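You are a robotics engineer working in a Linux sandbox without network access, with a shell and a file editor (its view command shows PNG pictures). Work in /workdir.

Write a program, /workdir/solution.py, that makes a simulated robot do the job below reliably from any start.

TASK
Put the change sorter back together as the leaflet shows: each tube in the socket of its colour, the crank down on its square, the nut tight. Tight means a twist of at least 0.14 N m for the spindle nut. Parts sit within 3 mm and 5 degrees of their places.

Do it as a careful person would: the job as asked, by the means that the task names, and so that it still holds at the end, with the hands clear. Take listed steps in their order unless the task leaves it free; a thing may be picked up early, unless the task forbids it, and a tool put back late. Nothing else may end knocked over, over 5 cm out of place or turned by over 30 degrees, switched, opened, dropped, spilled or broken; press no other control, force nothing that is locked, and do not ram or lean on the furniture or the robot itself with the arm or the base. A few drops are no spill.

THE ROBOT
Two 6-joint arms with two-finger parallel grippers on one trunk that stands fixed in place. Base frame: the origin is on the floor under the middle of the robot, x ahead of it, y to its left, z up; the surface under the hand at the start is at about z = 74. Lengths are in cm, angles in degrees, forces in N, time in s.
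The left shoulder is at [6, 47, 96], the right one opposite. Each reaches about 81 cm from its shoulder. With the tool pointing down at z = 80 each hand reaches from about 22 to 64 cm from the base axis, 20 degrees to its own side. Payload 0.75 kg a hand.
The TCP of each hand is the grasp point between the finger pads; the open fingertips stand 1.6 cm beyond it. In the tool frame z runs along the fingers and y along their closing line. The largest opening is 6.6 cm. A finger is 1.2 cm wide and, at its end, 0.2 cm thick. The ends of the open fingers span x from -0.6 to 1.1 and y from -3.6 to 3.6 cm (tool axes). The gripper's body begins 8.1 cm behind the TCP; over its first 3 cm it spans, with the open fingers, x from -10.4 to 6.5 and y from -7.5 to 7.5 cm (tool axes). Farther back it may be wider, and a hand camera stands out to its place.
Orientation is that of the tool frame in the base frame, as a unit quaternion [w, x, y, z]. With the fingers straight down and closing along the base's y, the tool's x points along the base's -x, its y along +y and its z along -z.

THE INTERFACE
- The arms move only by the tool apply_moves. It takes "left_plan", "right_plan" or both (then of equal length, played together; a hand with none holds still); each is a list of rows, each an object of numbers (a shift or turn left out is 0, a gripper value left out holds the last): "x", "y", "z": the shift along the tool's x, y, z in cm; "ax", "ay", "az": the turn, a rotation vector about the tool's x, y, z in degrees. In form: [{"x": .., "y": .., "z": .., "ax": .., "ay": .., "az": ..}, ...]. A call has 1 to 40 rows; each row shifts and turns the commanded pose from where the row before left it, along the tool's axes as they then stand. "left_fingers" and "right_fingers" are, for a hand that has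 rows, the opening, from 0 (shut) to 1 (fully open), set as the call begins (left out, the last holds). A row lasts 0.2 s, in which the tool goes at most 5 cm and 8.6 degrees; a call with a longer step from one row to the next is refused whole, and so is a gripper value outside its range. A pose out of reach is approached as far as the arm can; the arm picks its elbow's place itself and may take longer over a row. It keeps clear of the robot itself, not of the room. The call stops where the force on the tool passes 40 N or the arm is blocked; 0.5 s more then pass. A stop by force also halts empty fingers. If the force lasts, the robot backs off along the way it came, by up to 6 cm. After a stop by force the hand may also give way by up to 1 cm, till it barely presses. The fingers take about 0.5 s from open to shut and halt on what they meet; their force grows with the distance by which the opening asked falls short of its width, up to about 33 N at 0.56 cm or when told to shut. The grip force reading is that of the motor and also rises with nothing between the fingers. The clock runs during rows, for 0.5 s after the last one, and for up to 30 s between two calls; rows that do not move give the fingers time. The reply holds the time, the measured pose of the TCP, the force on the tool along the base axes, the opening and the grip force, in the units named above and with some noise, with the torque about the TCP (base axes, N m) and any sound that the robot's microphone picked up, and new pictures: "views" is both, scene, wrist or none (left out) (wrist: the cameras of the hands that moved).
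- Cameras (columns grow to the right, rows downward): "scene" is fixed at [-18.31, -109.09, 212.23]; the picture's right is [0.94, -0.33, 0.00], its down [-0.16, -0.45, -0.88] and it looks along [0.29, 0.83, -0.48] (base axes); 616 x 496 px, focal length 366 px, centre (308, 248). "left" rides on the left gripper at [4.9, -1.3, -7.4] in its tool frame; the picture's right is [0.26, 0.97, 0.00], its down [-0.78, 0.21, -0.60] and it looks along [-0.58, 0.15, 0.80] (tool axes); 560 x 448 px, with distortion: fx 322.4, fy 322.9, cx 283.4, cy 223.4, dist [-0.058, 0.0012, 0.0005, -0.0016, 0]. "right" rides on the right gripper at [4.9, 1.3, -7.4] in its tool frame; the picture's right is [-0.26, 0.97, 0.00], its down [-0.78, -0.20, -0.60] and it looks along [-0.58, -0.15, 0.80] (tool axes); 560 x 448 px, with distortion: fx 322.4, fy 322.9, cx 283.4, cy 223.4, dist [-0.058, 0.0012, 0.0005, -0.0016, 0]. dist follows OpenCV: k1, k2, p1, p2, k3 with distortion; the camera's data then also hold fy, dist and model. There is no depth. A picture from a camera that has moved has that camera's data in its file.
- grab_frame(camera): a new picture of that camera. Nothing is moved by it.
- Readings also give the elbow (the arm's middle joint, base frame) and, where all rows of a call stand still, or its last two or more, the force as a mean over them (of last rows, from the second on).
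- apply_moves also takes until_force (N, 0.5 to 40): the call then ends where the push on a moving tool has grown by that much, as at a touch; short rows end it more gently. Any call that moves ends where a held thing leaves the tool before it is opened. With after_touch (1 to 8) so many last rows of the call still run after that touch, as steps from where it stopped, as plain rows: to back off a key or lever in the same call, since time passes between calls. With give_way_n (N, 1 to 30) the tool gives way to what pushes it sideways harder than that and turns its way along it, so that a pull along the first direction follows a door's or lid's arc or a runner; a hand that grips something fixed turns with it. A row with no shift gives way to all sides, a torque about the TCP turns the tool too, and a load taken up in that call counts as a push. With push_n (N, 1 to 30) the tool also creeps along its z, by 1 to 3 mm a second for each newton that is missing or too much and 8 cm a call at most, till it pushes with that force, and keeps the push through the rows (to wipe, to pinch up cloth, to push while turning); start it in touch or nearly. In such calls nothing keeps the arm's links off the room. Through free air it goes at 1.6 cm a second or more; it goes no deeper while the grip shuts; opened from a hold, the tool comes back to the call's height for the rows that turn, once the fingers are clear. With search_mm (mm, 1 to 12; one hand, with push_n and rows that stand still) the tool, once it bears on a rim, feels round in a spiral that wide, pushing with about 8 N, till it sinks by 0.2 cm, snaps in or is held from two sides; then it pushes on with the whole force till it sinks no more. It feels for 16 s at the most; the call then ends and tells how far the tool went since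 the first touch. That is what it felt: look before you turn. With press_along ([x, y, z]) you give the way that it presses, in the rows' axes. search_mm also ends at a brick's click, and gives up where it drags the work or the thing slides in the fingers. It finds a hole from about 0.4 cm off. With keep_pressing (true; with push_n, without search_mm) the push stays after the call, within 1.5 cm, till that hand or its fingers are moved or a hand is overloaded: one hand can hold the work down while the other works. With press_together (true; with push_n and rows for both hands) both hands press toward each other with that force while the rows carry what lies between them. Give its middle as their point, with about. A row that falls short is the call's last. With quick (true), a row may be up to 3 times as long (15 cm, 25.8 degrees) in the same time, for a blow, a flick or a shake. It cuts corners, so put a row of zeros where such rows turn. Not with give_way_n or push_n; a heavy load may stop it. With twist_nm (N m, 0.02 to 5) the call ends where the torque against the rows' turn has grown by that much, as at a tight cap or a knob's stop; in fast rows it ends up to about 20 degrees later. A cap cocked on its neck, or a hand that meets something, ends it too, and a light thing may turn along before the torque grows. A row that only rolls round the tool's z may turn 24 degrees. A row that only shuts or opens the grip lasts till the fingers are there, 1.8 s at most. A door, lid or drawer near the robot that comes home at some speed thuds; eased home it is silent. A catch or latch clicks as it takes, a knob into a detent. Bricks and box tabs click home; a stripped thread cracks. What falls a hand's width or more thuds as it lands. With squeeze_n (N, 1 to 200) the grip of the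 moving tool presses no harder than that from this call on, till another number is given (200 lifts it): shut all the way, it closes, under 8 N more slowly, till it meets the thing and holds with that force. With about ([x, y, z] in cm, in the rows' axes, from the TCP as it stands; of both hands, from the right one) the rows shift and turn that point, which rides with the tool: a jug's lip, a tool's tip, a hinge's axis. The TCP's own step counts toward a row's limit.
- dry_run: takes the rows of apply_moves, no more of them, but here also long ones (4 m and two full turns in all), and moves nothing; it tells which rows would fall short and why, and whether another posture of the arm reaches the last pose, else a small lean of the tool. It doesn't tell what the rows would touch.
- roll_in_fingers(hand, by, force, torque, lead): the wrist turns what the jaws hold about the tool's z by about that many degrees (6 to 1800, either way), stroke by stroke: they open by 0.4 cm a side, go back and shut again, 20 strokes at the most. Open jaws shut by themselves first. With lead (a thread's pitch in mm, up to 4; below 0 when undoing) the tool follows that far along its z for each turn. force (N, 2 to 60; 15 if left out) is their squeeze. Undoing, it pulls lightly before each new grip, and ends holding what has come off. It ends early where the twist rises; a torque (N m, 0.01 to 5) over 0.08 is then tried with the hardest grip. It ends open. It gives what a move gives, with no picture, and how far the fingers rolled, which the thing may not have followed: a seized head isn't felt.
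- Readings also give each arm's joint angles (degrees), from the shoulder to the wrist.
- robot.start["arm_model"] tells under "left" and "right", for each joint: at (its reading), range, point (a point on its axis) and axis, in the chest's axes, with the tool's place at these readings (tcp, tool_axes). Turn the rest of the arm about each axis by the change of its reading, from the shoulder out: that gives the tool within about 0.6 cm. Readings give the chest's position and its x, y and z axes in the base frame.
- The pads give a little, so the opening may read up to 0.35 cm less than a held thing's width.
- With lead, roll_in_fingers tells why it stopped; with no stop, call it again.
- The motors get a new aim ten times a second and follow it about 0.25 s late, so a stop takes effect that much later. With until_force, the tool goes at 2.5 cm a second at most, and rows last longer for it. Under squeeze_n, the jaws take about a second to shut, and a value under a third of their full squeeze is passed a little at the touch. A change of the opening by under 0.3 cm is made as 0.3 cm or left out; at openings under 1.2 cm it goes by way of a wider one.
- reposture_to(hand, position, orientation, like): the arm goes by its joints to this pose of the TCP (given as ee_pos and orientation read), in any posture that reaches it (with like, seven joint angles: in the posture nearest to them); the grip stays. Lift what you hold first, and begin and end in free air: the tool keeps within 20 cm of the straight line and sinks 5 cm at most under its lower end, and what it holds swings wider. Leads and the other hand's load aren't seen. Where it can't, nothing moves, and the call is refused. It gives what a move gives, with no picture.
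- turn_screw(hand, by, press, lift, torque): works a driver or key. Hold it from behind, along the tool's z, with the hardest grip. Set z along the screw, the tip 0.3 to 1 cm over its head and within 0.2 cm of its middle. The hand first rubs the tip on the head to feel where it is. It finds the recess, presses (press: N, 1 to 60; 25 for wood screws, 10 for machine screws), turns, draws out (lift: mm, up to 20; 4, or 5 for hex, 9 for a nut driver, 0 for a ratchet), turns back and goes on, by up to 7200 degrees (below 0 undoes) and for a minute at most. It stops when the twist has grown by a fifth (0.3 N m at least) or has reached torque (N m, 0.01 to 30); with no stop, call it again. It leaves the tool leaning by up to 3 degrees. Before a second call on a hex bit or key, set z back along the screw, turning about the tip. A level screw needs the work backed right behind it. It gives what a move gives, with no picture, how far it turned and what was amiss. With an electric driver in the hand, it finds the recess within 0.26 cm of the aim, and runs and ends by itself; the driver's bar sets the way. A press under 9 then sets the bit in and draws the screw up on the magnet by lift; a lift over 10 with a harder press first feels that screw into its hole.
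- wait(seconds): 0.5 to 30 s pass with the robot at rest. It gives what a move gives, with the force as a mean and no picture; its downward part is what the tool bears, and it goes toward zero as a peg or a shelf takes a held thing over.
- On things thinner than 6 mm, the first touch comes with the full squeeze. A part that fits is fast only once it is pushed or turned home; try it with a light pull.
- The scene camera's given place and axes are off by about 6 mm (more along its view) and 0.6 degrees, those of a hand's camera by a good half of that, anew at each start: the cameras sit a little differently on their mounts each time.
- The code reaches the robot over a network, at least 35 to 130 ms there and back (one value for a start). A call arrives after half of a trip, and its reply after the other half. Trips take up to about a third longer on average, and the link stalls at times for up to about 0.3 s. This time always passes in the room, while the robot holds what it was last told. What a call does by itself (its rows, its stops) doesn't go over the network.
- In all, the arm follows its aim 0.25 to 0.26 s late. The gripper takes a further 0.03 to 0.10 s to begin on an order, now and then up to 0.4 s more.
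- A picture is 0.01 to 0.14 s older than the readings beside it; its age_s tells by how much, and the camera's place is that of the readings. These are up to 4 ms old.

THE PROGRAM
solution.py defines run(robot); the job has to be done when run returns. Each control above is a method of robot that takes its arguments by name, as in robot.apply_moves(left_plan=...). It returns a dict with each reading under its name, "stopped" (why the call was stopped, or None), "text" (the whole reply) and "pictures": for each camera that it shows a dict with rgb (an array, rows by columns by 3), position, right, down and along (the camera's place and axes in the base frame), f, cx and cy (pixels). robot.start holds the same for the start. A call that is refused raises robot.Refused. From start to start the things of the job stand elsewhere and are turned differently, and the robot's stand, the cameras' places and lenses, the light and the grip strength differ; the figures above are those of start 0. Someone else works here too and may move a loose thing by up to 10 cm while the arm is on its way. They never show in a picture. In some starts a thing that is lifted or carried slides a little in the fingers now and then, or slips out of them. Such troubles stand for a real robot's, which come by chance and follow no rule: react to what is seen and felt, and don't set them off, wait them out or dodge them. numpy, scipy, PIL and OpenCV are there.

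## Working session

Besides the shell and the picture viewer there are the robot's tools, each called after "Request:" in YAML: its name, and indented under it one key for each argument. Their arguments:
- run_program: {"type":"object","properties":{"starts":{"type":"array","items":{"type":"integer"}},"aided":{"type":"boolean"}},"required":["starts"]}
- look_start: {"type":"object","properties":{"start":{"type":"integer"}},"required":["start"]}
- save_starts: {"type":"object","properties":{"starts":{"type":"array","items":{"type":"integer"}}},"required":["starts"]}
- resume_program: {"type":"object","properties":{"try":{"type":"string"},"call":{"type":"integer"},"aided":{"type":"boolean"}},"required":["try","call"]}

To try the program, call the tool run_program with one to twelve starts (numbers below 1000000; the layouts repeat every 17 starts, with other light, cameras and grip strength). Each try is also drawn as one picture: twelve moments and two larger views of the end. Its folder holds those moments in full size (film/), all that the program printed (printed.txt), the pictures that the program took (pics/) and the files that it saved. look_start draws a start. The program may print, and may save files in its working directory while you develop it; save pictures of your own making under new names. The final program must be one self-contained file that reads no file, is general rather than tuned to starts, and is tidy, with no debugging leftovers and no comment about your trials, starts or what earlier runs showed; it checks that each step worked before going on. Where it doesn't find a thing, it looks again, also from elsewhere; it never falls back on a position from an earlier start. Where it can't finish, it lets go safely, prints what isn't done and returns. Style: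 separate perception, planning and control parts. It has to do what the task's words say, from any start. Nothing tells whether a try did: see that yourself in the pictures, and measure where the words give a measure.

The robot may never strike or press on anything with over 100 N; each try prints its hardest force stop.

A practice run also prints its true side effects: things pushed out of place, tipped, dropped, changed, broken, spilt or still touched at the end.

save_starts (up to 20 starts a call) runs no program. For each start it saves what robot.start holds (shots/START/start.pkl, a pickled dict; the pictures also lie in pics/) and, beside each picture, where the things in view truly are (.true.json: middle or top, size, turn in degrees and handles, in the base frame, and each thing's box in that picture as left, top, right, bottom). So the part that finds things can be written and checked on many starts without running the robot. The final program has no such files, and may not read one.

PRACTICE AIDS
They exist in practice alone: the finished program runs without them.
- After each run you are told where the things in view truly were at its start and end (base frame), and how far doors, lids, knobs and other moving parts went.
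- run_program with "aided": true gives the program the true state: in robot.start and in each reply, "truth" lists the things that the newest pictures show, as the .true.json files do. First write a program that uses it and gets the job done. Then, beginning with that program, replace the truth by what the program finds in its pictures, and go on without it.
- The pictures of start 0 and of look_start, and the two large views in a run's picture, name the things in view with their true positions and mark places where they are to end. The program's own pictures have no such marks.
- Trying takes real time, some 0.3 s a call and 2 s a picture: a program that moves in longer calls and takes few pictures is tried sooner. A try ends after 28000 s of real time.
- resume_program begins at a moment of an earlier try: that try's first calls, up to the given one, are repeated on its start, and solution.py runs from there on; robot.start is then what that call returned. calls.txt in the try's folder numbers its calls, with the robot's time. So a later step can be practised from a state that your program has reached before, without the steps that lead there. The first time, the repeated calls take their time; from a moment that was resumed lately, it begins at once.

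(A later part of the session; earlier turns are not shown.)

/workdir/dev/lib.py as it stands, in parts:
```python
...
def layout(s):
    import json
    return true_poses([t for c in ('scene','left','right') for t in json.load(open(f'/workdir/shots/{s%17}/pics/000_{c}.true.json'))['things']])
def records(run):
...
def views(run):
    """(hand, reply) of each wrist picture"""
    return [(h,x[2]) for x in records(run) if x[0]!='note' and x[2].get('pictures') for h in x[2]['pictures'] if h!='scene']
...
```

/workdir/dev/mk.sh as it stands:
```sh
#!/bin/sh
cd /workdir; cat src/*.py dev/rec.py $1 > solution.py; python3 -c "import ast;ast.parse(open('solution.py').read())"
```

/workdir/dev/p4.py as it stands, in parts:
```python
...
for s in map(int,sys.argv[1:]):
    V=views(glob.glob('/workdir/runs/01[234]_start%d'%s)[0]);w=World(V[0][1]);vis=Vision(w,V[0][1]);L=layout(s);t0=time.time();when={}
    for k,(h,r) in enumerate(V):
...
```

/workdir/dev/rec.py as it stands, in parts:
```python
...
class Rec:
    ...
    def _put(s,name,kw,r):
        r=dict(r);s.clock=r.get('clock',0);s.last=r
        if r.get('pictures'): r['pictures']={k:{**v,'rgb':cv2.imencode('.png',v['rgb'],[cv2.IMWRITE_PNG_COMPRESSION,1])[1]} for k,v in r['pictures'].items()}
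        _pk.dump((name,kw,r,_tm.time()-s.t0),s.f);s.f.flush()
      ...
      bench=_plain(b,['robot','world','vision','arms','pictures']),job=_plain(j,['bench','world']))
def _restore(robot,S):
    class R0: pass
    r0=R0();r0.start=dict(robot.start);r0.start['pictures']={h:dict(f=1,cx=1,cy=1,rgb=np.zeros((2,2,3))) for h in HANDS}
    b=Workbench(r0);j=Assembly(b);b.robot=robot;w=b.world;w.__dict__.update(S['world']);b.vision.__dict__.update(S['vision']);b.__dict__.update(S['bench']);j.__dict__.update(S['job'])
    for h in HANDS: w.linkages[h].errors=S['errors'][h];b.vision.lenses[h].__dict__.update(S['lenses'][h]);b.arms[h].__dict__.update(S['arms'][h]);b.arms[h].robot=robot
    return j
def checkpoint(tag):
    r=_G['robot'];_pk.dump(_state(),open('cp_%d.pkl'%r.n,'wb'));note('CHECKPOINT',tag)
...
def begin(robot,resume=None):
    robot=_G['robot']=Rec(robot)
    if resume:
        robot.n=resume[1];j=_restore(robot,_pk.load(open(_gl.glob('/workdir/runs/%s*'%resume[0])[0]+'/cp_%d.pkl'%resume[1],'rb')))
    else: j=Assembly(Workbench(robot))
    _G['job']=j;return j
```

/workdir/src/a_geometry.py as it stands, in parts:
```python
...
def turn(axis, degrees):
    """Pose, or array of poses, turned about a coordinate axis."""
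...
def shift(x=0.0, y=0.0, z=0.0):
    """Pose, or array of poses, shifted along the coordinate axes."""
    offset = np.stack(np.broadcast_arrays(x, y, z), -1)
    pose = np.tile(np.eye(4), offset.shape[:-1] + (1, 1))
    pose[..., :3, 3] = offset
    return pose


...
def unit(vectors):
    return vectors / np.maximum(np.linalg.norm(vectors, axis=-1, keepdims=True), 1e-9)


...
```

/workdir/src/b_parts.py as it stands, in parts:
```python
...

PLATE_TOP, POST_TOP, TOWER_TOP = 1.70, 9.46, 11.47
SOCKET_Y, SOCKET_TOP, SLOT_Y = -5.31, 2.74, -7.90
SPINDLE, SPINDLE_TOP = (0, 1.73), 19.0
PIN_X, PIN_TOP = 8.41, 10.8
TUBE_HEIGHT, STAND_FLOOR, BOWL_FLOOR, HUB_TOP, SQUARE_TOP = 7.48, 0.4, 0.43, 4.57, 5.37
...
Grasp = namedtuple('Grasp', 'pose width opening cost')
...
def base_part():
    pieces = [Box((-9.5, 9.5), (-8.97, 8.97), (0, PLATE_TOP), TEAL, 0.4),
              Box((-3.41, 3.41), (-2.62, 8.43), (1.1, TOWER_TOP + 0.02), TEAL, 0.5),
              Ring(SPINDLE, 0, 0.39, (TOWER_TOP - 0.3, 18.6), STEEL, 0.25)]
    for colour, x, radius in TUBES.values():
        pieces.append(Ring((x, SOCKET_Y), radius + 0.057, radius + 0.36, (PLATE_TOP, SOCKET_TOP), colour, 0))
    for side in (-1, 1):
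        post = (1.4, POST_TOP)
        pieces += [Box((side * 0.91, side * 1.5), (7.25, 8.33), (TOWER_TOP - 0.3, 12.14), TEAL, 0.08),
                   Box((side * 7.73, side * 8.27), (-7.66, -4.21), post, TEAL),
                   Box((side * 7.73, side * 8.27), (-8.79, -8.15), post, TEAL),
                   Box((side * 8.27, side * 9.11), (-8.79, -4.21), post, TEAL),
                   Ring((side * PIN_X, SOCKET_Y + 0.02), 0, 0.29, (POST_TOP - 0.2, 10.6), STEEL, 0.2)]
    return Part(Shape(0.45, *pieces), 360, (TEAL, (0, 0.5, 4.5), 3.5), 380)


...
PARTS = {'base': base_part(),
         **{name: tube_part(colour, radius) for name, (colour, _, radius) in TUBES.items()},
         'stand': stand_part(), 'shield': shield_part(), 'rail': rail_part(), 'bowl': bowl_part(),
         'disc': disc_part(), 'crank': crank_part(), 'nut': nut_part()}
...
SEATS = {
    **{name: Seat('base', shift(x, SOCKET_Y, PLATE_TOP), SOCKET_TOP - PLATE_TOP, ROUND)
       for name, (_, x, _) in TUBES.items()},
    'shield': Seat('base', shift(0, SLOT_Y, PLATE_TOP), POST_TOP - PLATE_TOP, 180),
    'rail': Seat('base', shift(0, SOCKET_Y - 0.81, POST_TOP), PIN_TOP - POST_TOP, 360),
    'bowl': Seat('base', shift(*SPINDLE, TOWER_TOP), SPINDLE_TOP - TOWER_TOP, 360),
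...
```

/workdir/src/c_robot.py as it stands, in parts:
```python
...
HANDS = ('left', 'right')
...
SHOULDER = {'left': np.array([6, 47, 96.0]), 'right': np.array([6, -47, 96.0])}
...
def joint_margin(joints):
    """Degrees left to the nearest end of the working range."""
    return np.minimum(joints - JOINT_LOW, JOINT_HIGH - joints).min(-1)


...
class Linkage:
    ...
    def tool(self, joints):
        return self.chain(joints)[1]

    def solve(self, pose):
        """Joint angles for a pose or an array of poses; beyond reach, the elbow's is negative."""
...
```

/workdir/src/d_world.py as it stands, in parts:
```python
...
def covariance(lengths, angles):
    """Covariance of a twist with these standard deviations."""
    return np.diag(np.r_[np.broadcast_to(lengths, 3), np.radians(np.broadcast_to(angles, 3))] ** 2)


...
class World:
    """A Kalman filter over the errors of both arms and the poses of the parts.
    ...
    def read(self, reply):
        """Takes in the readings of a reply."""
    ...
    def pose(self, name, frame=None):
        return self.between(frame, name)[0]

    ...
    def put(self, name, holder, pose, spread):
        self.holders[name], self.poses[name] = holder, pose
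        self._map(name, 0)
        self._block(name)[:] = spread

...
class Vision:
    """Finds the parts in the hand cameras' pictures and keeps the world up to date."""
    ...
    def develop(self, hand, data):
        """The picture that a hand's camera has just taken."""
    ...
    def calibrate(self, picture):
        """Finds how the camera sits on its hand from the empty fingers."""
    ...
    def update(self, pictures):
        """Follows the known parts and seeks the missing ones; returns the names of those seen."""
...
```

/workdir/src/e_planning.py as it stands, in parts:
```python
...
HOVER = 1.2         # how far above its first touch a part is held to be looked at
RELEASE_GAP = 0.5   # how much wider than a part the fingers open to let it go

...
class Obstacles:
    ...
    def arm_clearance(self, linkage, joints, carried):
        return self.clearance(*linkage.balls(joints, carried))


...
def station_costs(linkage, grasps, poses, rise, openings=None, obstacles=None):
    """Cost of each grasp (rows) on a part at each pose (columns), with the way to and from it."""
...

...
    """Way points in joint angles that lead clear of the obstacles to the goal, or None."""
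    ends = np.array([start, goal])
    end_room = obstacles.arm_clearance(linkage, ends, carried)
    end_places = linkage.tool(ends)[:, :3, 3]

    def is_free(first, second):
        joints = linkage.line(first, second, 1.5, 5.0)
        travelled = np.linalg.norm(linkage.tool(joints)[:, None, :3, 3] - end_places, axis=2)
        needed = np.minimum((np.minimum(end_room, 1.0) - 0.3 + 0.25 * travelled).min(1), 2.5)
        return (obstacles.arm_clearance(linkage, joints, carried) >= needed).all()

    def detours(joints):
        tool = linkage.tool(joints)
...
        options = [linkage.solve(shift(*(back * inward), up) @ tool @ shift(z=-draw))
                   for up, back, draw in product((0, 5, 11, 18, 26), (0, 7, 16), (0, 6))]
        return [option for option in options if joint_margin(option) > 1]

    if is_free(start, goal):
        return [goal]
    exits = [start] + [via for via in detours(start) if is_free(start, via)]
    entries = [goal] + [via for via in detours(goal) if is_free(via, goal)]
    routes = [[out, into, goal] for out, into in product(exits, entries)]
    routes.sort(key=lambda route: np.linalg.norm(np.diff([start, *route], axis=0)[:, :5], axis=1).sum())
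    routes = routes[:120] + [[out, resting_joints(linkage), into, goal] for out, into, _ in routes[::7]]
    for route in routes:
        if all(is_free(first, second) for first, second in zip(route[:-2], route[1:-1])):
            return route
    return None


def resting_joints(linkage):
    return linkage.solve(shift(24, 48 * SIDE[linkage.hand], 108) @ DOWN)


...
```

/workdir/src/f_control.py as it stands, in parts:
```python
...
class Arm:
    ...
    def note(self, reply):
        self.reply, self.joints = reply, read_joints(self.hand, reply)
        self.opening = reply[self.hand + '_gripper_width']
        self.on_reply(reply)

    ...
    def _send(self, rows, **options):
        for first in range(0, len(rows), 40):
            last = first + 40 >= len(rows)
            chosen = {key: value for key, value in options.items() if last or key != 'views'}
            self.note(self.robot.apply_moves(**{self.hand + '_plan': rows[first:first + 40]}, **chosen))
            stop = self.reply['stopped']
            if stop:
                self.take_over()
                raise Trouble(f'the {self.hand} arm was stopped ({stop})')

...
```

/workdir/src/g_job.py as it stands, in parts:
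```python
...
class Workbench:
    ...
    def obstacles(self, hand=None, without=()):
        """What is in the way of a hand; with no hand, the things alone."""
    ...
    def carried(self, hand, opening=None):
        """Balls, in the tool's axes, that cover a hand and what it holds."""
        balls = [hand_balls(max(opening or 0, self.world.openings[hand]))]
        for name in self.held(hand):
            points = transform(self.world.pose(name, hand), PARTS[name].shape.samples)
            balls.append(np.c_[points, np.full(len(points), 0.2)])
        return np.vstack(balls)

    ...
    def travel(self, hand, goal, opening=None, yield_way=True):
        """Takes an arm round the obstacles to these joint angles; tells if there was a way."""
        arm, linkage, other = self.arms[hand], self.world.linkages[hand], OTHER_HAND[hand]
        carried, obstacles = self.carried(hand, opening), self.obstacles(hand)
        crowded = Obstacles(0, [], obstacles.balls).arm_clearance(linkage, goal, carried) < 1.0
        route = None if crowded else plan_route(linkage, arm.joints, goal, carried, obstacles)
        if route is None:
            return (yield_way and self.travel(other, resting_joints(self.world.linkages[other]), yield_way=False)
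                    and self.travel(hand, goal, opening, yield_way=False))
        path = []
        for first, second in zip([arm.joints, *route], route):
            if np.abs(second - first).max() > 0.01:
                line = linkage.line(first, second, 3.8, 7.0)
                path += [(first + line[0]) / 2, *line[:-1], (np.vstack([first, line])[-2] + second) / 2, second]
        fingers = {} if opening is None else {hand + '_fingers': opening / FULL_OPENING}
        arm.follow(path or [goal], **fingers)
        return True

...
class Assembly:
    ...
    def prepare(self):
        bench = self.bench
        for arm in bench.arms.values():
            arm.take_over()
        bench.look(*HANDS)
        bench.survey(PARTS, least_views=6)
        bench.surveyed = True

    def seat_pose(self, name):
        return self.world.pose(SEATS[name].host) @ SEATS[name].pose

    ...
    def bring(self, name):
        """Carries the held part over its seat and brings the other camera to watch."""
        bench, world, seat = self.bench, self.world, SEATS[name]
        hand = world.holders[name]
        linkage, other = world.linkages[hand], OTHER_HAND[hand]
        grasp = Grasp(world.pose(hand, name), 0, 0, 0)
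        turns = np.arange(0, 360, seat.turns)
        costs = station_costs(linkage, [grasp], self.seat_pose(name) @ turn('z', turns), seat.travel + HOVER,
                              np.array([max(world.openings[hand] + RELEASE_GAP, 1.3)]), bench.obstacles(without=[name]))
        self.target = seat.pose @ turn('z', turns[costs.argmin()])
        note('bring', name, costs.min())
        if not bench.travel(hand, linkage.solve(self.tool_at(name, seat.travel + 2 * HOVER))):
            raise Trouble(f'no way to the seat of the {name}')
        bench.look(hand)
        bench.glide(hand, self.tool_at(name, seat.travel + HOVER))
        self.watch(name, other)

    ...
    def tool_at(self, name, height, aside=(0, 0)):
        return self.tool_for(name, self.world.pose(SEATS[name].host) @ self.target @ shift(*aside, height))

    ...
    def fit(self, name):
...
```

Request:
run_program:
  starts: [20,22,24,27]

```text
start 20: the program ran to its end; ended at 130 s after 60 calls; force stops 0; side effects: sorter dime is still touched; picture: runs/017_start20/film.png
truly, at the start (base frame, cm): change sorter base middle [52.5, 6.2, 83.5], turned -96.0 degrees; dime tube middle [39.3, 18.9, 77.7], turned 33.0 degrees; penny tube middle [34.3, 28.5, 77.7], turned 148.0 degrees; nickel tube middle [29.4, 38.4, 77.7], turned -18.0 degrees; quarter tube middle [32.7, 4.0, 77.7], turned -27.0 degrees; front shield middle [58.9, 29.8, 78.2], turned -99.0 degrees; coin rail middle [47.0, 34.2, 74.8], turned 89.0 degrees; hopper bowl middle [49.1, -18.2, 75.9], turned -143.0 degrees; pocket disc middle [55.4, -35.3, 76.7], turned 17.0 degrees; hand crank middle [30.8, 16.1, 75.6], turned 111.0 degrees; spindle nut middle [35.9, -22.6, 74.7], turned -17.0 degrees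; shield stand middle [59.0, 29.7, 75.1], turned -99.0 degrees
truly, at the end (base frame, cm): change sorter base middle [52.5, 6.2, 83.5], turned -96.0 degrees; dime tube middle [39.4, 19.0, 81.6], turned 32.0 degrees; penny tube middle [34.3, 28.5, 77.7], turned 148.0 degrees; nickel tube middle [29.4, 38.4, 77.7], turned -18.0 degrees; quarter tube middle [46.6, 1.2, 79.7], turned -1.0 degrees; front shield middle [58.9, 29.8, 78.2], turned -99.0 degrees; coin rail middle [47.0, 34.2, 74.8], turned 89.0 degrees; hopper bowl middle [49.1, -18.2, 75.9], turned -143.0 degrees; pocket disc middle [55.4, -35.3, 76.7], turned 17.0 degrees; hand crank middle [30.8, 16.1, 75.6], turned 111.0 degrees; spindle nut middle [35.9, -22.6, 74.7], turned -17.0 degrees; shield stand middle [59.0, 29.7, 75.1], turned -99.0 degrees

start 22: the program ran to its end; ended at 133 s after 62 calls; force stops 0; side effects: sorter dime is still touched; picture: runs/017_start22/film.png
truly, at the start (base frame, cm): change sorter base middle [46.8, -5.0, 83.5], turned -90.0 degrees; dime tube middle [42.0, 7.7, 77.7], turned -76.0 degrees; penny tube middle [33.1, -6.9, 77.7], turned 59.0 degrees; nickel tube middle [29.7, 0.4, 77.7], turned 13.0 degrees; quarter tube middle [44.9, 42.2, 77.7], turned -72.0 degrees; front shield middle [46.3, 19.0, 78.2], turned -110.0 degrees; coin rail middle [35.5, 16.7, 74.8], turned -83.0 degrees; hopper bowl middle [56.9, -27.2, 75.9], turned 56.0 degrees; pocket disc middle [59.3, -46.1, 76.7], turned 177.0 degrees; hand crank middle [31.3, -21.5, 75.6], turned 55.0 degrees; spindle nut middle [42.0, -31.4, 74.7], turned -11.0 degrees; shield stand middle [46.4, 19.0, 75.1], turned -110.0 degrees
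truly, at the end (base frame, cm): change sorter base middle [46.8, -5.0, 83.5], turned -90.0 degrees; dime tube middle [42.0, 7.6, 81.9], turned -76.0 degrees; penny tube middle [33.1, -6.9, 77.7], turned 59.0 degrees; nickel tube middle [29.7, 0.4, 77.7], turned 13.0 degrees; quarter tube middle [41.5, -10.6, 79.7], turned 136.0 degrees; front shield middle [46.3, 19.0, 78.2], turned -110.0 degrees; coin rail middle [35.5, 16.7, 74.8], turned -83.0 degrees; hopper bowl middle [56.9, -27.2, 75.9], turned 56.0 degrees; pocket disc middle [59.3, -46.1, 76.7], turned 177.0 degrees; hand crank middle [31.3, -21.5, 75.6], turned 55.0 degrees; spindle nut middle [42.0, -31.4, 74.7], turned -11.0 degrees; shield stand middle [46.4, 19.0, 75.1], turned -110.0 degrees

start 24: the program ran to its end; ended at 153 s after 67 calls; force stops 0; side effects: sorter dime is still touched; picture: runs/017_start24/film.png
truly, at the start (base frame, cm): change sorter base middle [46.0, 2.3, 83.5], turned -86.0 degrees; dime tube middle [29.9, 31.3, 77.7], turned 167.0 degrees; penny tube middle [51.0, 29.9, 77.7], turned -18.0 degrees; nickel tube middle [32.1, 21.6, 77.7], turned -146.0 degrees; quarter tube middle [50.6, 43.5, 77.7], turned -39.0 degrees; front shield middle [62.1, 26.9, 78.2], turned -64.0 degrees; coin rail middle [42.3, 25.4, 74.8], turned -94.0 degrees; hopper bowl middle [41.8, -20.8, 75.9], turned 121.0 degrees; pocket disc middle [59.7, -34.0, 76.7], turned 85.0 degrees; hand crank middle [36.6, -37.0, 75.6], turned -76.0 degrees; spindle nut middle [28.9, -6.1, 74.7], turned 80.0 degrees
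truly, at the end (base frame, cm): change sorter base middle [46.0, 2.3, 83.5], turned -86.0 degrees; dime tube middle [30.1, 31.1, 81.9], turned 167.0 degrees; penny tube middle [51.0, 29.9, 77.7], turned -18.0 degrees; front shield middle [62.1, 26.9, 78.2], turned -64.0 degrees; coin rail middle [42.3, 25.4, 74.8], turned -94.0 degrees; hopper bowl middle [41.8, -20.8, 75.9], turned 121.0 degrees; pocket disc middle [59.7, -34.0, 76.7], turned 85.0 degrees; hand crank middle [36.6, -37.0, 75.6], turned -76.0 degrees; spindle nut middle [28.9, -6.1, 74.7], turned 80.0 degrees; shield stand middle [62.2, 27.0, 75.1], turned -64.0 degrees

start 27: the program ran to its end; ended at 115 s after 50 calls; force stops 0; side effects: sorter dime is still touched; picture: runs/017_start27/film.png
truly, at the start (base frame, cm): change sorter base middle [50.5, -0.3, 83.5], turned -86.0 degrees; dime tube middle [35.7, 6.1, 77.7], turned 157.0 degrees; penny tube middle [40.9, -16.4, 77.7], turned 82.0 degrees; nickel tube middle [37.0, 10.9, 77.7], turned 72.0 degrees; quarter tube middle [35.5, 22.6, 77.7], turned 106.0 degrees; front shield middle [54.2, 21.3, 78.2], turned -84.0 degrees; coin rail middle [44.7, 22.3, 74.8], turned 84.0 degrees; hopper bowl middle [53.0, -21.0, 75.9], turned -76.0 degrees; pocket disc middle [56.4, -36.2, 76.7], turned -63.0 degrees; hand crank middle [39.8, -37.4, 75.6], turned 79.0 degrees; spindle nut middle [33.4, -12.3, 74.7], turned -180.0 degrees; shield stand middle [54.4, 21.3, 75.1], turned -84.0 degrees; leaflet middle [76.1, -20.3, 87.3], turned -85.0 degrees
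truly, at the end (base frame, cm): change sorter base middle [50.5, -0.3, 83.5], turned -86.0 degrees; dime tube middle [35.5, 6.1, 81.7], turned 158.0 degrees; penny tube middle [40.9, -16.4, 77.7], turned 82.0 degrees; nickel tube middle [37.0, 10.9, 77.7], turned 72.0 degrees; quarter tube middle [45.7, -6.3, 79.7], turned -10.0 degrees; front shield middle [54.2, 21.3, 78.2], turned -84.0 degrees; coin rail middle [44.7, 22.3, 74.8], turned 84.0 degrees; hopper bowl middle [53.0, -21.0, 75.9], turned -76.0 degrees; pocket disc middle [56.4, -36.2, 76.7], turned -63.0 degrees; hand crank middle [39.8, -37.4, 75.6], turned 79.0 degrees; spindle nut middle [33.4, -12.3, 74.7], turned -180.0 degrees; shield stand middle [54.4, 21.3, 75.1], turned -84.0 degrees
```

```bash
cd /workdir; for d in runs/017_*; do echo $d; grep -v CHECK $d/log.txt | tail -n +13 | cut -c1-170; done
```

```text
runs/017_start20
 25   61 grip quarter tube 2.81 2.91 [0.07 -0.07 0.05 | 0.1 0.2 -0.1]
 27   64 bring quarter tube 1.13
 32   77 hover quarter tube [-0.10 0.05 2.24 | -0.0 0.2 0.1] [0.02 0.03 0.02 | 0.2 0.2 2.1]
 35   81 hover quarter tube [0.01 -0.01 1.43 | -0.2 0.1 0.0] [0.02 0.03 0.02 | 0.3 0.2 2.2]
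 39   87 peck quarter tube [0.24 -0.08 0.77 | -0.3 -0.4 0.0]
 40   88 hover quarter tube [-0.06 -0.04 0.71 | -0.0 2.4 0.0] [0.03 0.05 0.02 | 0.5 0.2 5.5]
 44   95 peck quarter tube [0.09 -0.04 0.43 | -0.2 -0.0 0.0]
 46   97 down quarter tube [0.09 0.04 0.01 | -0.0 0.0 -0.1]
 49  103 seated quarter tube [-0.00 0.08 -0.01 | 0.5 -0.0 0.0]
 57  122 grip dime tube 2.13 2.27 [-0.11 0.05 -0.01 | -0.2 -0.2 -0.1]
 59  124 bring dime tube 0.50
 60  130 Traceback (most recent call last):
  File "solution.py", line 1639, in run
    for n in list(SEATS)[:4]: j.fit(n);checkpoint('done '+n)
                              ~~~~~^^^
  File "solution.py", line 1580, in fit
    self.bring(name)
    ~~~~~~~~~~^^^^^^
  File "solution.py", line 1526, in bring
    raise Trouble(f'no way to the seat of the {name}')
<run_path>.Trouble: no way to the seat of the dime tube

runs/017_start22
 24   58 grip quarter tube 2.75 2.91 [-0.05 -0.12 0.08 | -0.0 -0.2 0.1]
 26   61 bring quarter tube 2.52
 31   79 hover quarter tube [-0.02 -0.22 2.43 | -0.4 0.2 -0.0] [0.03 0.02 0.02 | 0.2 0.3 5.4]
 35   84 hover quarter tube [0.14 -0.14 1.22 | -0.3 -0.5 0.1] [0.03 0.02 0.02 | 0.2 0.2 5.4]
 39   90 peck quarter tube [-0.15 -0.03 1.09 | -0.1 0.5 0.0]
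 40   91 hover quarter tube [-0.13 -0.03 1.05 | -0.2 0.3 -0.0] [0.03 0.02 0.02 | 0.2 0.2 5.5]
 44   97 peck quarter tube [0.09 0.01 0.41 | -0.0 -0.1 0.0]
 46   99 down quarter tube [-0.05 0.02 0.04 | 0.1 0.2 0.1]
 49  105 seated quarter tube [0.02 0.05 0.06 | 0.2 -0.0 -0.0]
 59  122 grip dime tube 2.17 2.27 [0.06 -0.04 0.11 | 0.1 -0.0 0.1]
 61  125 bring dime tube 0.54
 62  133 Traceback (most recent call last):
  File "solution.py", line 1639, in run
    for n in list(SEATS)[:4]: j.fit(n);checkpoint('done '+n)
                              ~~~~~^^^
  File "solution.py", line 1580, in fit
    self.bring(name)
    ~~~~~~~~~~^^^^^^
  File "solution.py", line 1526, in bring
    raise Trouble(f'no way to the seat of the {name}')
<run_path>.Trouble: no way to the seat of the dime tube

runs/017_start24
 30   71 grip quarter tube 2.77 2.91 [-0.02 -0.08 0.00 | 0.0 -0.1 0.0]
 32   74 bring quarter tube 2.08
 38   95 hover quarter tube [-0.08 0.11 1.95 | 0.0 0.3 0.0] [0.02 0.02 0.03 | 0.2 0.2 2.1]
 42  100 hover quarter tube [0.05 0.21 1.83 | 0.3 -0.2 0.1] [0.02 0.02 0.02 | 0.2 0.2 2.2]
 46  106 peck quarter tube [0.09 0.08 1.13 | 0.3 -0.4 -0.1]
 47  107 hover quarter tube [0.05 0.09 1.13 | 0.4 -0.2 -0.1] [0.02 0.02 0.02 | 0.2 0.2 2.2]
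 51  113 peck quarter tube [0.05 0.00 0.21 | 0.1 -0.2 0.2]
 53  115 down quarter tube [0.22 0.08 0.13 | 0.3 0.0 0.1]
 56  121 seated quarter tube [-0.05 0.03 0.07 | 0.0 0.1 -0.0]
 64  140 grip dime tube 2.17 2.27 [-0.07 0.07 -0.02 | -0.1 -0.2 -0.1]
 66  143 bring dime tube 0.36
 67  153 Traceback (most recent call last):
  File "solution.py", line 1639, in run
    for n in list(SEATS)[:4]: j.fit(n);checkpoint('done '+n)
                              ~~~~~^^^
  File "solution.py", line 1580, in fit
    self.bring(name)
    ~~~~~~~~~~^^^^^^
  File "solution.py", line 1526, in bring
    raise Trouble(f'no way to the seat of the {name}')
<run_path>.Trouble: no way to the seat of the dime tube

runs/017_start27
 23   59 grip quarter tube 2.76 2.91 [-0.01 0.02 0.06 | -0.1 -0.2 0.1]
 25   62 bring quarter tube 2.85
 30   80 hover quarter tube [0.00 0.17 2.37 | 0.4 -0.1 0.0] [0.03 0.02 0.02 | 0.2 0.2 2.1]
 32   82 hover quarter tube [-0.06 -0.04 1.32 | 0.0 0.2 -0.1] [0.03 0.02 0.02 | 0.2 0.2 2.1]
 35   86 peck quarter tube [-0.07 -0.04 0.36 | -0.1 0.1 0.1]
 37   89 down quarter tube [0.09 0.01 0.11 | 0.2 -0.2 0.0]
 40   94 seated quarter tube [0.03 0.02 0.06 | -0.2 0.2 0.0]
 47  106 grip dime tube 2.16 2.27 [0.01 0.09 0.01 | -0.0 -0.2 0.2]
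 49  109 bring dime tube 0.49
 50  116 Traceback (most recent call last):
  File "solution.py", line 1639, in run
    for n in list(SEATS)[:4]: j.fit(n);checkpoint('done '+n)
                              ~~~~~^^^
  File "solution.py", line 1580, in fit
    self.bring(name)
    ~~~~~~~~~~^^^^^^
  File "solution.py", line 1526, in bring
    raise Trouble(f'no way to the seat of the {name}')
<run_path>.Trouble: no way to the seat of the dime tube
```

```bash
cd /workdir && wc -l src/* && cat >> dev/lib.py <<'E'
def load_job(run,n=None):
    """job as it was after the look at call n (or the last), and that look's pictures"""
    R=records(run);G={'Workbench':type('W',(),{'look':0}),'np':np}
    looks=[(i,x[2]) for i,x in enumerate(R) if x[0]=='note' and x[1]=='look' and (n is None or x[2]['n']<=n)];i,L=looks[-1]
    src=open('/workdir/dev/rec.py').read();src=src[src.index('def _restore'):src.index('def checkpoint')];exec(src,globals())
    reply=[x for x in R[:i] if x[0]=='apply_moves'][-1][2]
    class Rb: start=reply
    j=_restore(Rb,L['state']);pics=[j.bench.vision.develop(h,reply['pictures'][h]) for h in HANDS if h in reply['pictures']];j.bench.pictures=pics
    return j,pics
E
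cat > dev/d1.py <<'E'
from lib import *
j,p=load_job('017_start27');b=j.bench;w=b.world;name='dime tube';hand=w.holders[name];seat=SEATS[name];j.target=seat.pose;L=w.linkages[hand]
grasp = Grasp(w.pose(hand, name), 0, 0, 0);turns = np.arange(0, 360, seat.turns)
costs = station_costs(L, [grasp], j.seat_pose(name) @ turn('z', turns), seat.travel + HOVER,np.array([2.8]), b.obstacles(without=[name]))
j.target = seat.pose @ turn('z', turns[costs.argmin()]);goal=L.solve(j.tool_at(name,seat.travel+2*HOVER));ob=b.obstacles(hand);ob.balls=None;c=b.carried(hand)
print(hand,w.joints[hand],goal,ob.arm_clearance(L,np.array([w.joints[hand],goal]),c))
for up in (0,2,5,8,11,18): q=L.solve(shift(z=up)@L.tool(goal));print(up,joint_margin(q),ob.arm_clearance(L,q,c))
E
python3 dev/d1.py
cat > dev/p5.py <<'E'
from lib import *
# heights of the parts over the table, each left free
Z=[]
for s in map(int,sys.argv[1:]):
    V=views(glob.glob('/workdir/runs/01[234]_start%d'%s)[0]);w=World(V[0][1]);vis=Vision(w,V[0][1]);L=layout(s);L.pop('leaflet',None);w.put('table',None,shift(z=74),covariance((0,0,.001),0))
    for n,T in L.items(): w.put(n,'table',shift(z=-74)@T,covariance((.05,.05,.3),(.05,.05,.5)) if n!='shield' else covariance(.2,2))
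    for k,(h,r) in enumerate(V[2:]+V):
        w.read(r);p=vis.develop(h,r['pictures'][h]);f=vis.calibrate(p);vis.update([p])
    Z.append([w.pose(n)[2,3]-74 for n in PARTS])
Z=np.array(Z);Z-=np.median(Z[:,[1,2,3,4,7,8,9,10,11]],1)[:,None]
for n,z in zip(PARTS,Z.T): print(n,np.median(z).round(2),z.std().round(2))
E
python3 dev/p5.py $(seq 17 34)
```

```text
  213 src/a_geometry.py
  145 src/b_parts.py
  145 src/c_robot.py
  242 src/d_perception.py
  299 src/d_world.py
  176 src/e_planning.py
   96 src/f_control.py
  267 src/g_job.py
 1583 total
left [-54.73  29.79  87.21   0.49  51.91  -8.4 ] [-44.75  44.    58.36  -8.7   69.2   44.48] [2.33 0.96]
0 25.997120853143777 0.9573818121658546
2 27.009258279613128 0.9614487627117836
5 28.04672632215403 1.149610670339197
8 27.305312176976145 2.6838542012024695
11 20.292896191519894 3.0
18 -29.84706998059214 3.0
base 0.27 0.04
quarter tube 0.04 0.08
dime tube 0.03 0.05
nickel tube 0.02 0.06
penny tube 0.0 0.12
stand -0.01 0.07
shield 0.25 0.1
rail 0.0 0.07
bowl -0.08 0.08
disc -0.06 0.14
crank -0.14 0.11
nut 0.08 0.11
```

```bash
cd /workdir && python3 - <<'E'
p='/workdir/src/b_parts.py';s=open(p).read()
s=s.replace("PLATE_TOP, POST_TOP, TOWER_TOP = 1.70, 9.46, 11.47","FEET, PLATE_TOP, POST_TOP, TOWER_TOP = 0.27, 1.97, 9.73, 11.74")
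s=s.replace("-5.31, 2.74, -7.90","-5.31, 3.01, -7.90").replace("8.41, 10.8","8.41, 11.0")
s=s.replace("(-8.97, 8.97), (0, PLATE_TOP)","(-8.97, 8.97), (FEET, PLATE_TOP)").replace("(1.1, TOWER_TOP + 0.02)","(1.37, TOWER_TOP + 0.02)").replace("0.3, 18.6)","0.3, 18.87)")
s=s.replace("post = (1.4, POST_TOP)","post = (1.67, POST_TOP)").replace("0.3, 12.14)","0.3, 12.41)").replace("0.2, 10.6)","0.2, 10.87)")
open(p,'w').write(s)
p='/workdir/src/e_planning.py';s=open(p).read()
a=s.index("def plan_route(");b=s.index("def resting_joints(")
s=s[:a]+'''def plan_route(linkage, start, goal, carried, obstacles):
    """Way points in joint angles that lead clear of the obstacles to the goal, or None."""
    def room(first, second):
        return obstacles.arm_clearance(linkage, linkage.line(first, second, 1.5, 5.0), carried).min()

    def gateways(joints):
        """Postures in the open that are easily reached from this one."""
        tool, here = linkage.tool(joints), obstacles.arm_clearance(linkage, joints, carried)
        inward = unit(SHOULDER[linkage.hand][:2] - tool[:2, 3])
        options = linkage.solve(np.array([shift(*(back * inward), up) @ tool @ shift(z=-draw)
                                          for up, back, draw in product((0, 3, 7, 12, 18, 26), (0, 7, 16), (0, 6))]))
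        options[0] = joints
        options = options[joint_margin(options) > min(joint_margin(joints) - 0.1, 1)]
        options = options[obstacles.arm_clearance(linkage, options, carried) > OPEN_ROOM + 0.2]
        return [option for option in options if room(joints, option) > min(here - 0.35, 1.5)]

    routes = [[out, into] for out, into in product(gateways(start), gateways(goal))]
    routes.sort(key=lambda route: np.linalg.norm(np.diff([start, *route, goal], axis=0)[:, :5], axis=1).sum())
    routes = routes[:20] + routes[20::5] + [[out, resting_joints(linkage), into] for out, into in routes[::11]]
    for route in routes:
        if all(room(first, second) > OPEN_ROOM for first, second in zip(route, route[1:])):
            return route + [goal]
    return None


'''+s[b:]
s=s.replace("RELEASE_GAP = 0.5 ","OPEN_ROOM = 2.2     # how far from everything a hand stays while it travels\nRELEASE_GAP = 0.5 ")
open(p,'w').write(s)
p='/workdir/src/g_job.py';s=open(p).read()
s=s.replace('''        for first, second in zip([arm.joints, *route], route):
            if np.abs(second - first).max() > 0.01:
                line = linkage.line(first, second, 3.8, 7.0)
''','''        for leg, (first, second) in enumerate(zip([arm.joints, *route], route)):
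            if np.abs(second - first).max() > 0.01:
                line = linkage.line(first, second, 2.2 if leg in (0, len(route) - 1) else 4.2, 7.4)
''')
s=s.replace('''        if not bench.travel(hand, linkage.solve(self.tool_at(name, seat.travel + 2 * HOVER))):
''','''        stops = linkage.solve(np.array([self.tool_at(name, seat.travel + rise) for rise in np.arange(2 * HOVER, 12)]))
        room = bench.obstacles(without=[name]).arm_clearance(linkage, stops, bench.carried(hand))
        if not bench.travel(hand, stops[(np.minimum(room, OPEN_ROOM + 0.3) - 9 * (joint_margin(stops) < 0)).argmax()]):
''')
open(p,'w').write(s)
E
cat > dev/e11.py <<'E'
def run(robot):
    j=begin(robot)
    try:
        j.prepare();checkpoint('surveyed')
        for n in list(SEATS)[:9]: j.fit(n);checkpoint('done '+n)
    except Trouble as e: note('TROUBLE',e)
    except Exception: note(_tb.format_exc())
E
dev/mk.sh dev/e11.py
```

```text
(no output)
```

Request:
run_program:
  starts: [20,22,24,27]

```text
start 20: the program ran to its end; ended at 378 s after 197 calls; force stops 0; side effects: sorter shield is still touched; picture: runs/018_start20/film.png
truly, at the start (base frame, cm): change sorter base middle [52.5, 6.2, 83.5], turned -96.0 degrees; dime tube middle [39.3, 18.9, 77.7], turned 33.0 degrees; penny tube middle [34.3, 28.5, 77.7], turned 148.0 degrees; nickel tube middle [29.4, 38.4, 77.7], turned -18.0 degrees; quarter tube middle [32.7, 4.0, 77.7], turned -27.0 degrees; front shield middle [58.9, 29.8, 78.2], turned -99.0 degrees; coin rail middle [47.0, 34.2, 74.8], turned 89.0 degrees; hopper bowl middle [49.1, -18.2, 75.9], turned -143.0 degrees; pocket disc middle [55.4, -35.3, 76.7], turned 17.0 degrees; hand crank middle [30.8, 16.1, 75.6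], turned 111.0 degrees; spindle nut middle [35.9, -22.6, 74.7], turned -17.0 degrees; shield stand middle [59.0, 29.7, 75.1], turned -99.0 degrees
truly, at the end (base frame, cm): change sorter base middle [52.5, 6.2, 83.5], turned -96.0 degrees; dime tube middle [47.8, 12.4, 79.7], turned 115.0 degrees; penny tube middle [47.5, 8.7, 79.7], turned 52.0 degrees; nickel tube middle [47.0, 5.0, 79.7], turned -162.0 degrees; quarter tube middle [46.7, 1.1, 79.7], turned -1.0 degrees; front shield middle [45.0, 7.0, 87.6], turned -96.0 degrees; coin rail middle [47.0, 34.2, 74.8], turned 89.0 degrees; hopper bowl middle [49.1, -18.2, 75.9], turned -143.0 degrees; pocket disc middle [55.4, -35.3, 76.7], turned 17.0 degrees; hand crank middle [30.8, 16.1, 75.6], turned 111.0 degrees; spindle nut middle [35.9, -22.6, 74.7], turned -17.0 degrees; shield stand middle [59.0, 29.7, 75.1], turned -100.0 degrees; leaflet middle [76.1, -11.4, 87.3], turned -94.0 degrees

start 22: the program ran to its end; ended at 371 s after 171 calls; force stops 0; side effects: none; picture: runs/018_start22/film.png
truly, at the start (base frame, cm): change sorter base middle [46.8, -5.0, 83.5], turned -90.0 degrees; dime tube middle [42.0, 7.7, 77.7], turned -76.0 degrees; penny tube middle [33.1, -6.9, 77.7], turned 59.0 degrees; nickel tube middle [29.7, 0.4, 77.7], turned 13.0 degrees; quarter tube middle [44.9, 42.2, 77.7], turned -72.0 degrees; front shield middle [46.3, 19.0, 78.2], turned -110.0 degrees; coin rail middle [35.5, 16.7, 74.8], turned -83.0 degrees; hopper bowl middle [56.9, -27.2, 75.9], turned 56.0 degrees; pocket disc middle [59.3, -46.1, 76.7], turned 177.0 degrees; hand crank middle [31.3, -21.5, 75.6], turned 55.0 degrees; spindle nut middle [42.0, -31.4, 74.7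], turned -11.0 degrees; shield stand middle [46.4, 19.0, 75.1], turned -110.0 degrees
truly, at the end (base frame, cm): change sorter base middle [46.8, -5.0, 83.5], turned -90.0 degrees; dime tube middle [42.4, 0.5, 79.9], turned -90.0 degrees; penny tube middle [41.9, -2.6, 79.9], turned -1.0 degrees; nickel tube middle [42.2, -7.5, 79.9], turned -121.0 degrees; quarter tube middle [41.5, -10.7, 79.8], turned 136.0 degrees; front shield middle [30.2, -0.7, 75.1], turned -52.0 degrees; coin rail middle [40.6, -5.1, 84.6], turned -90.0 degrees; hopper bowl middle [56.9, -27.2, 75.9], turned 56.0 degrees; pocket disc middle [59.3, -46.1, 76.7], turned 177.0 degrees; hand crank middle [31.3, -21.5, 75.6], turned 55.0 degrees; spindle nut middle [42.0, -31.4, 74.7], turned -11.0 degrees; shield stand middle [46.3, 19.0, 75.1], turned -110.0 degrees; leaflet middle [84.2, -18.4, 87.3], turned -100.0 degrees

start 24: the program ran to its end; ended at 350 s after 175 calls; force stops 0; side effects: none; picture: runs/018_start24/film.png
truly, at the start (base frame, cm): change sorter base middle [46.0, 2.3, 83.5], turned -86.0 degrees; dime tube middle [29.9, 31.3, 77.7], turned 167.0 degrees; penny tube middle [51.0, 29.9, 77.7], turned -18.0 degrees; nickel tube middle [32.1, 21.6, 77.7], turned -146.0 degrees; quarter tube middle [50.6, 43.5, 77.7], turned -39.0 degrees; front shield middle [62.1, 26.9, 78.2], turned -64.0 degrees; coin rail middle [42.3, 25.4, 74.8], turned -94.0 degrees; hopper bowl middle [41.8, -20.8, 75.9], turned 121.0 degrees; pocket disc middle [59.7, -34.0, 76.7], turned 85.0 degrees; hand crank middle [36.6, -37.0, 75.6], turned -76.0 degrees; spindle nut middle [28.9, -6.1, 74.7], turned 80.0 degrees
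truly, at the end (base frame, cm): change sorter base middle [46.0, 2.3, 83.5], turned -86.0 degrees; dime tube middle [40.3, 7.5, 79.7], turned -24.0 degrees; penny tube middle [40.6, 3.9, 79.7], turned -41.0 degrees; nickel tube middle [40.8, 0.2, 79.7], turned 138.0 degrees; quarter tube middle [41.1, -3.7, 79.7], turned 157.0 degrees; front shield middle [38.1, 1.8, 79.8], turned -86.0 degrees; coin rail middle [49.2, 25.0, 74.8], turned -93.0 degrees; hopper bowl middle [41.8, -20.8, 75.9], turned 121.0 degrees; pocket disc middle [59.7, -34.0, 76.7], turned 85.0 degrees; hand crank middle [36.6, -37.0, 75.6], turned -76.0 degrees; spindle nut middle [28.9, -6.1, 74.7], turned 80.0 degrees; shield stand middle [62.1, 26.9, 75.1], turned -64.0 degrees

start 27: the program ran to its end; ended at 327 s after 173 calls; force stops 0; side effects: sorter penny is still touched; picture: runs/018_start27/film.png
truly, at the start (base frame, cm): change sorter base middle [50.5, -0.3, 83.5], turned -86.0 degrees; dime tube middle [35.7, 6.1, 77.7], turned 157.0 degrees; penny tube middle [40.9, -16.4, 77.7], turned 82.0 degrees; nickel tube middle [37.0, 10.9, 77.7], turned 72.0 degrees; quarter tube middle [35.5, 22.6, 77.7], turned 106.0 degrees; front shield middle [54.2, 21.3, 78.2], turned -84.0 degrees; coin rail middle [44.7, 22.3, 74.8], turned 84.0 degrees; hopper bowl middle [53.0, -21.0, 75.9], turned -76.0 degrees; pocket disc middle [56.4, -36.2, 76.7], turned -63.0 degrees; hand crank middle [39.8, -37.4, 75.6], turned 79.0 degrees; spindle nut middle [33.4, -12.3, 74.7], turned -180.0 degrees; shield stand middle [54.4, 21.3, 75.1], turned -84.0 degrees; leaflet middle [76.1, -20.3, 87.3], turned -85.0 degrees
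truly, at the end (base frame, cm): change sorter base middle [50.5, -0.3, 83.5], turned -86.0 degrees; dime tube middle [44.9, 4.9, 79.7], turned 136.0 degrees; penny tube middle [45.3, 1.6, 80.9], turned 112.0 degrees; nickel tube middle [45.4, -2.4, 79.7], turned 17.0 degrees; quarter tube middle [45.7, -6.2, 79.7], turned -10.0 degrees; front shield middle [54.2, 21.3, 78.2], turned -84.0 degrees; hopper bowl middle [53.0, -21.0, 75.9], turned -76.0 degrees; pocket disc middle [56.4, -36.2, 76.7], turned -63.0 degrees; hand crank middle [39.8, -37.4, 75.6], turned 79.0 degrees; shield stand middle [54.4, 21.3, 75.1], turned -84.0 degrees; leaflet middle [76.1, -20.3, 87.3], turned -85.0 degrees
```

```bash
cd /workdir; for d in runs/018_*; do echo $d; grep -v -e CHECK -e hover -e bring $d/log.txt | cut -c1-150; done
```

```text
runs/018_start20
 24   60 grip quarter tube 2.81 2.91 [0.03 0.01 0.08 | -0.1 0.1 -0.3]
 39   91 peck quarter tube [0.07 -0.02 0.39 | 0.1 -0.0 0.0]
 41   93 down quarter tube [-0.01 -0.05 0.20 | -0.1 0.1 0.3]
 44   98 seated quarter tube [-0.00 -0.04 -0.01 | 0.1 -0.3 0.0]
 53  116 grip dime tube 2.13 2.27 [0.07 0.09 -0.03 | -0.2 0.3 0.2]
 66  149 peck dime tube [-0.08 -0.05 0.52 | 0.0 0.1 -0.1]
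 68  152 down dime tube [-0.06 0.05 0.02 | 0.2 0.0 0.2]
 71  157 seated dime tube [-0.05 0.04 -0.00 | -0.0 -0.1 -0.0]
 78  174 grip nickel tube 2.50 2.60 [-0.07 -0.05 0.01 | -0.1 -0.1 -0.2]
 93  207 peck nickel tube [-0.03 -0.03 0.35 | -0.2 -0.0 -0.1]
 95  209 down nickel tube [-0.02 0.05 0.03 | -0.1 0.2 -0.2]
 98  214 seated nickel tube [0.01 0.06 0.02 | -0.0 -0.2 0.0]
105  230 grip penny tube 2.29 2.38 [0.12 -0.17 -0.08 | 0.3 0.2 -0.0]
120  258 peck penny tube [0.12 -0.10 1.03 | -0.2 -0.5 -0.2]
125  265 peck penny tube [-0.01 0.05 0.29 | 0.1 0.1 -0.1]
127  268 down penny tube [0.10 -0.02 0.02 | -0.2 -0.4 -0.2]
130  273 seated penny tube [0.04 -0.05 0.00 | -0.2 0.4 -0.0]
137  287 grip shield 0.31 0.40 [0.03 0.15 -0.02 | -0.4 -0.0 0.2]
152  314 peck shield [0.29 0.29 7.78 | 0.7 -0.6 -0.1]
156  319 peck shield [0.13 0.20 7.80 | 0.7 -0.5 -0.1]
159  324 peck shield [0.25 0.32 7.80 | 0.7 -0.6 0.0]
164  331 peck shield [0.19 0.21 7.79 | 0.5 -0.5 0.0]
168  337 peck shield [0.17 0.22 7.80 | 0.6 -0.4 0.0]
173  344 peck shield [0.24 0.21 7.79 | 0.6 -0.5 -0.0]
178  351 peck shield [0.13 0.24 7.78 | 0.6 -0.4 0.1]
182  357 peck shield [0.13 0.31 7.81 | 0.7 -0.4 0.2]
187  364 peck shield [0.21 0.19 7.78 | 0.6 -0.5 -0.1]
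192  371 peck shield [0.14 0.21 7.84 | 0.8 -0.4 -0.2]
197  378 peck shield [0.13 0.14 7.79 | 0.6 -0.4 -0.1]
197  378 TROUBLE the shield does not go in
runs/018_start22
 25   61 grip quarter tube 2.75 2.91 [-0.07 -0.03 -0.04 | -0.0 -0.0 0.1]
 37   89 peck quarter tube [0.03 -0.05 0.30 | -0.0 0.1 0.0]
 39   91 down quarter tube [-0.07 -0.00 0.01 | 0.0 0.3 0.1]
 42   96 seated quarter tube [-0.05 0.01 -0.01 | 0.1 -0.4 0.0]
 50  112 grip dime tube 2.17 2.27 [0.06 -0.03 0.09 | 0.1 0.1 -0.2]
 64  146 peck dime tube [-0.19 -0.07 0.17 | -0.4 0.4 0.2]
 66  148 down dime tube [-0.06 -0.03 0.03 | -0.1 -0.0 -0.2]
 69  153 seated dime tube [0.02 0.02 0.01 | -0.0 0.1 -0.0]
 76  172 grip nickel tube 2.51 2.60 [0.01 -0.03 0.14 | 0.1 0.1 -0.2]
 89  202 peck nickel tube [-0.08 -0.02 0.24 | 0.1 0.1 0.1]
 91  205 down nickel tube [-0.01 0.14 0.06 | -0.0 0.1 0.2]
 94  210 seated nickel tube [-0.08 0.11 0.02 | 0.1 0.3 -0.0]
103  229 grip penny tube 2.29 2.38 [0.22 0.08 0.11 | 0.1 0.4 -0.2]
115  250 peck penny tube [-0.07 -0.10 0.22 | -0.0 0.1 0.1]
117  253 down penny tube [0.12 0.08 0.03 | 0.4 -0.1 0.1]
120  258 seated penny tube [-0.02 0.10 0.05 | 0.1 0.3 0.0]
128  277 grip shield 0.30 0.40 [0.00 -0.10 0.07 | 0.2 0.1 0.2]
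141  307 peck shield [-0.08 -0.11 7.24 | -0.2 0.0 -0.1]
143  312 down shield [0.54 -0.56 1.19 | 4.1 -2.3 -7.6]
146  317 seated shield [0.00 0.12 0.01 | -2.4 -0.6 2.4]
152  328 grip rail 0.34 0.36 [0.01 -0.07 -0.06 | 0.2 0.1 -0.0]
166  363 peck rail [-0.09 -0.02 0.40 | -0.0 0.1 -0.1]
168  365 down rail [0.06 -0.04 0.09 | 0.8 0.1 0.0]
171  371 seated rail [0.06 -0.04 0.10 | 1.6 0.2 -0.0]
171  371 TROUBLE no grasp for the bowl
runs/018_start24
 24   58 grip quarter tube 2.78 2.91 [-0.07 -0.01 -0.05 | -0.1 -0.1 0.2]
 39   91 peck quarter tube [0.05 -0.03 0.71 | -0.0 -0.0 -0.0]
 44   98 peck quarter tube [-0.06 -0.05 0.72 | 0.1 0.1 -0.1]
 49  104 peck quarter tube [0.15 0.08 0.07 | 0.2 -0.3 0.3]
 51  106 down quarter tube [-0.03 -0.06 0.11 | -0.2 0.0 -0.0]
 54  112 seated quarter tube [0.01 -0.08 0.04 | -0.2 -0.5 -0.0]
 62  131 grip dime tube 2.17 2.27 [0.06 -0.01 -0.06 | -0.0 -0.2 0.3]
 74  158 peck dime tube [-0.01 0.07 0.35 | 0.1 -0.0 -0.1]
 76  160 down dime tube [0.14 0.04 -0.01 | -0.0 -0.1 0.0]
 79  165 seated dime tube [0.03 0.03 -0.00 | -0.0 0.1 -0.0]
 85  180 grip nickel tube 2.51 2.60 [0.03 -0.08 0.07 | 0.2 -0.0 0.0]
 98  209 peck nickel tube [-0.05 0.05 0.32 | 0.0 -0.1 0.1]
100  211 down nickel tube [0.10 -0.02 0.10 | 0.1 -0.3 -0.1]
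103  216 seated nickel tube [-0.04 -0.02 0.03 | 0.1 0.3 -0.0]
110  229 grip penny tube 2.29 2.38 [0.00 0.06 0.05 | 0.1 0.1 0.0]
121  249 peck penny tube [-0.37 0.18 0.95 | 0.4 0.4 0.0]
126  256 peck penny tube [-0.52 0.02 0.98 | 0.3 0.8 -0.1]
131  262 peck penny tube [-0.50 0.18 1.22 | 0.5 0.9 -0.2]
136  269 peck penny tube [-0.27 -0.00 1.05 | 0.3 0.3 0.1]
140  275 peck penny tube [0.05 -0.07 0.18 | -0.1 -0.1 0.1]
142  277 down penny tube [-0.06 0.05 0.12 | 0.0 0.1 0.1]
145  283 seated penny tube [0.04 0.04 0.01 | 0.1 -0.3 -0.0]
153  298 grip shield 0.31 0.40 [0.01 -0.03 -0.01 | 0.1 0.0 -0.1]
166  328 peck shield [0.00 0.03 6.97 | 0.0 -0.2 0.0]
168  333 down shield [-0.03 0.04 -0.20 | 0.5 -0.0 -0.2]
171  338 seated shield [0.00 0.01 -0.29 | 0.6 0.0 -0.2]
175  350 TROUBLE the rail is not where it was
runs/018_start27
 23   59 grip quarter tube 2.76 2.91 [0.02 -0.01 0.07 | 0.1 0.1 0.1]
 36   88 peck quarter tube [0.08 -0.01 0.27 | -0.1 -0.1 0.1]
 38   90 down quarter tube [0.10 0.03 -0.03 | 0.1 -0.3 0.1]
 41   96 seated quarter tube [0.04 0.04 -0.02 | -0.0 0.1 -0.0]
 48  108 grip dime tube 2.12 2.27 [0.10 -0.06 0.03 | 0.0 0.2 0.1]
 62  138 peck dime tube [-0.05 -0.02 0.33 | 0.2 0.0 -0.0]
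 64  140 down dime tube [0.08 0.03 -0.00 | 0.5 0.0 0.0]
 67  145 seated dime tube [0.01 0.04 0.00 | -0.1 0.1 0.0]
 74  164 grip nickel tube 2.48 2.60 [-0.08 0.09 0.03 | -0.1 -0.1 0.1]
 86  189 peck nickel tube [0.34 -0.01 1.05 | -0.1 -0.6 0.0]
 91  196 peck nickel tube [0.28 -0.01 1.16 | -0.1 -0.7 0.0]
 94  200 peck nickel tube [0.26 -0.01 1.14 | -0.1 -0.7 -0.1]
 98  205 peck nickel tube [0.04 -0.02 1.05 | 0.0 -0.3 -0.0]
103  212 peck nickel tube [-0.09 0.04 0.42 | -0.0 0.1 0.3]
105  214 down nickel tube [-0.00 -0.00 0.10 | -0.0 -0.0 0.1]
108  219 seated nickel tube [-0.04 0.00 0.04 | 0.1 0.1 -0.0]
116  240 grip penny tube 2.28 2.38 [-0.02 0.05 0.02 | 0.1 -0.2 -0.5]
128  265 peck penny tube [0.11 0.21 1.14 | 0.4 -0.4 0.0]
133  272 peck penny tube [0.29 0.36 1.10 | 0.7 -0.8 0.2]
137  277 peck penny tube [0.15 0.17 1.12 | 0.3 -0.4 -0.1]
142  284 peck penny tube [0.28 0.03 1.01 | 0.3 -0.7 -0.0]
147  290 peck penny tube [0.21 0.09 1.02 | 0.2 -0.5 0.1]
152  297 peck penny tube [0.24 -0.04 0.92 | 0.2 -0.4 -0.3]
157  304 peck penny tube [0.25 0.20 1.06 | 0.5 -0.7 0.0]
162  311 peck penny tube [0.44 0.00 0.97 | -0.1 -0.8 0.0]
167  318 peck penny tube [0.12 0.16 1.16 | 0.6 -0.4 -0.2]
170  322 peck penny tube [0.30 0.31 1.15 | 0.6 -0.9 0.1]
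173  327 peck penny tube [0.18 0.23 1.15 | 0.3 -0.8 0.3]
173  327 TROUBLE the penny tube does not go in
```

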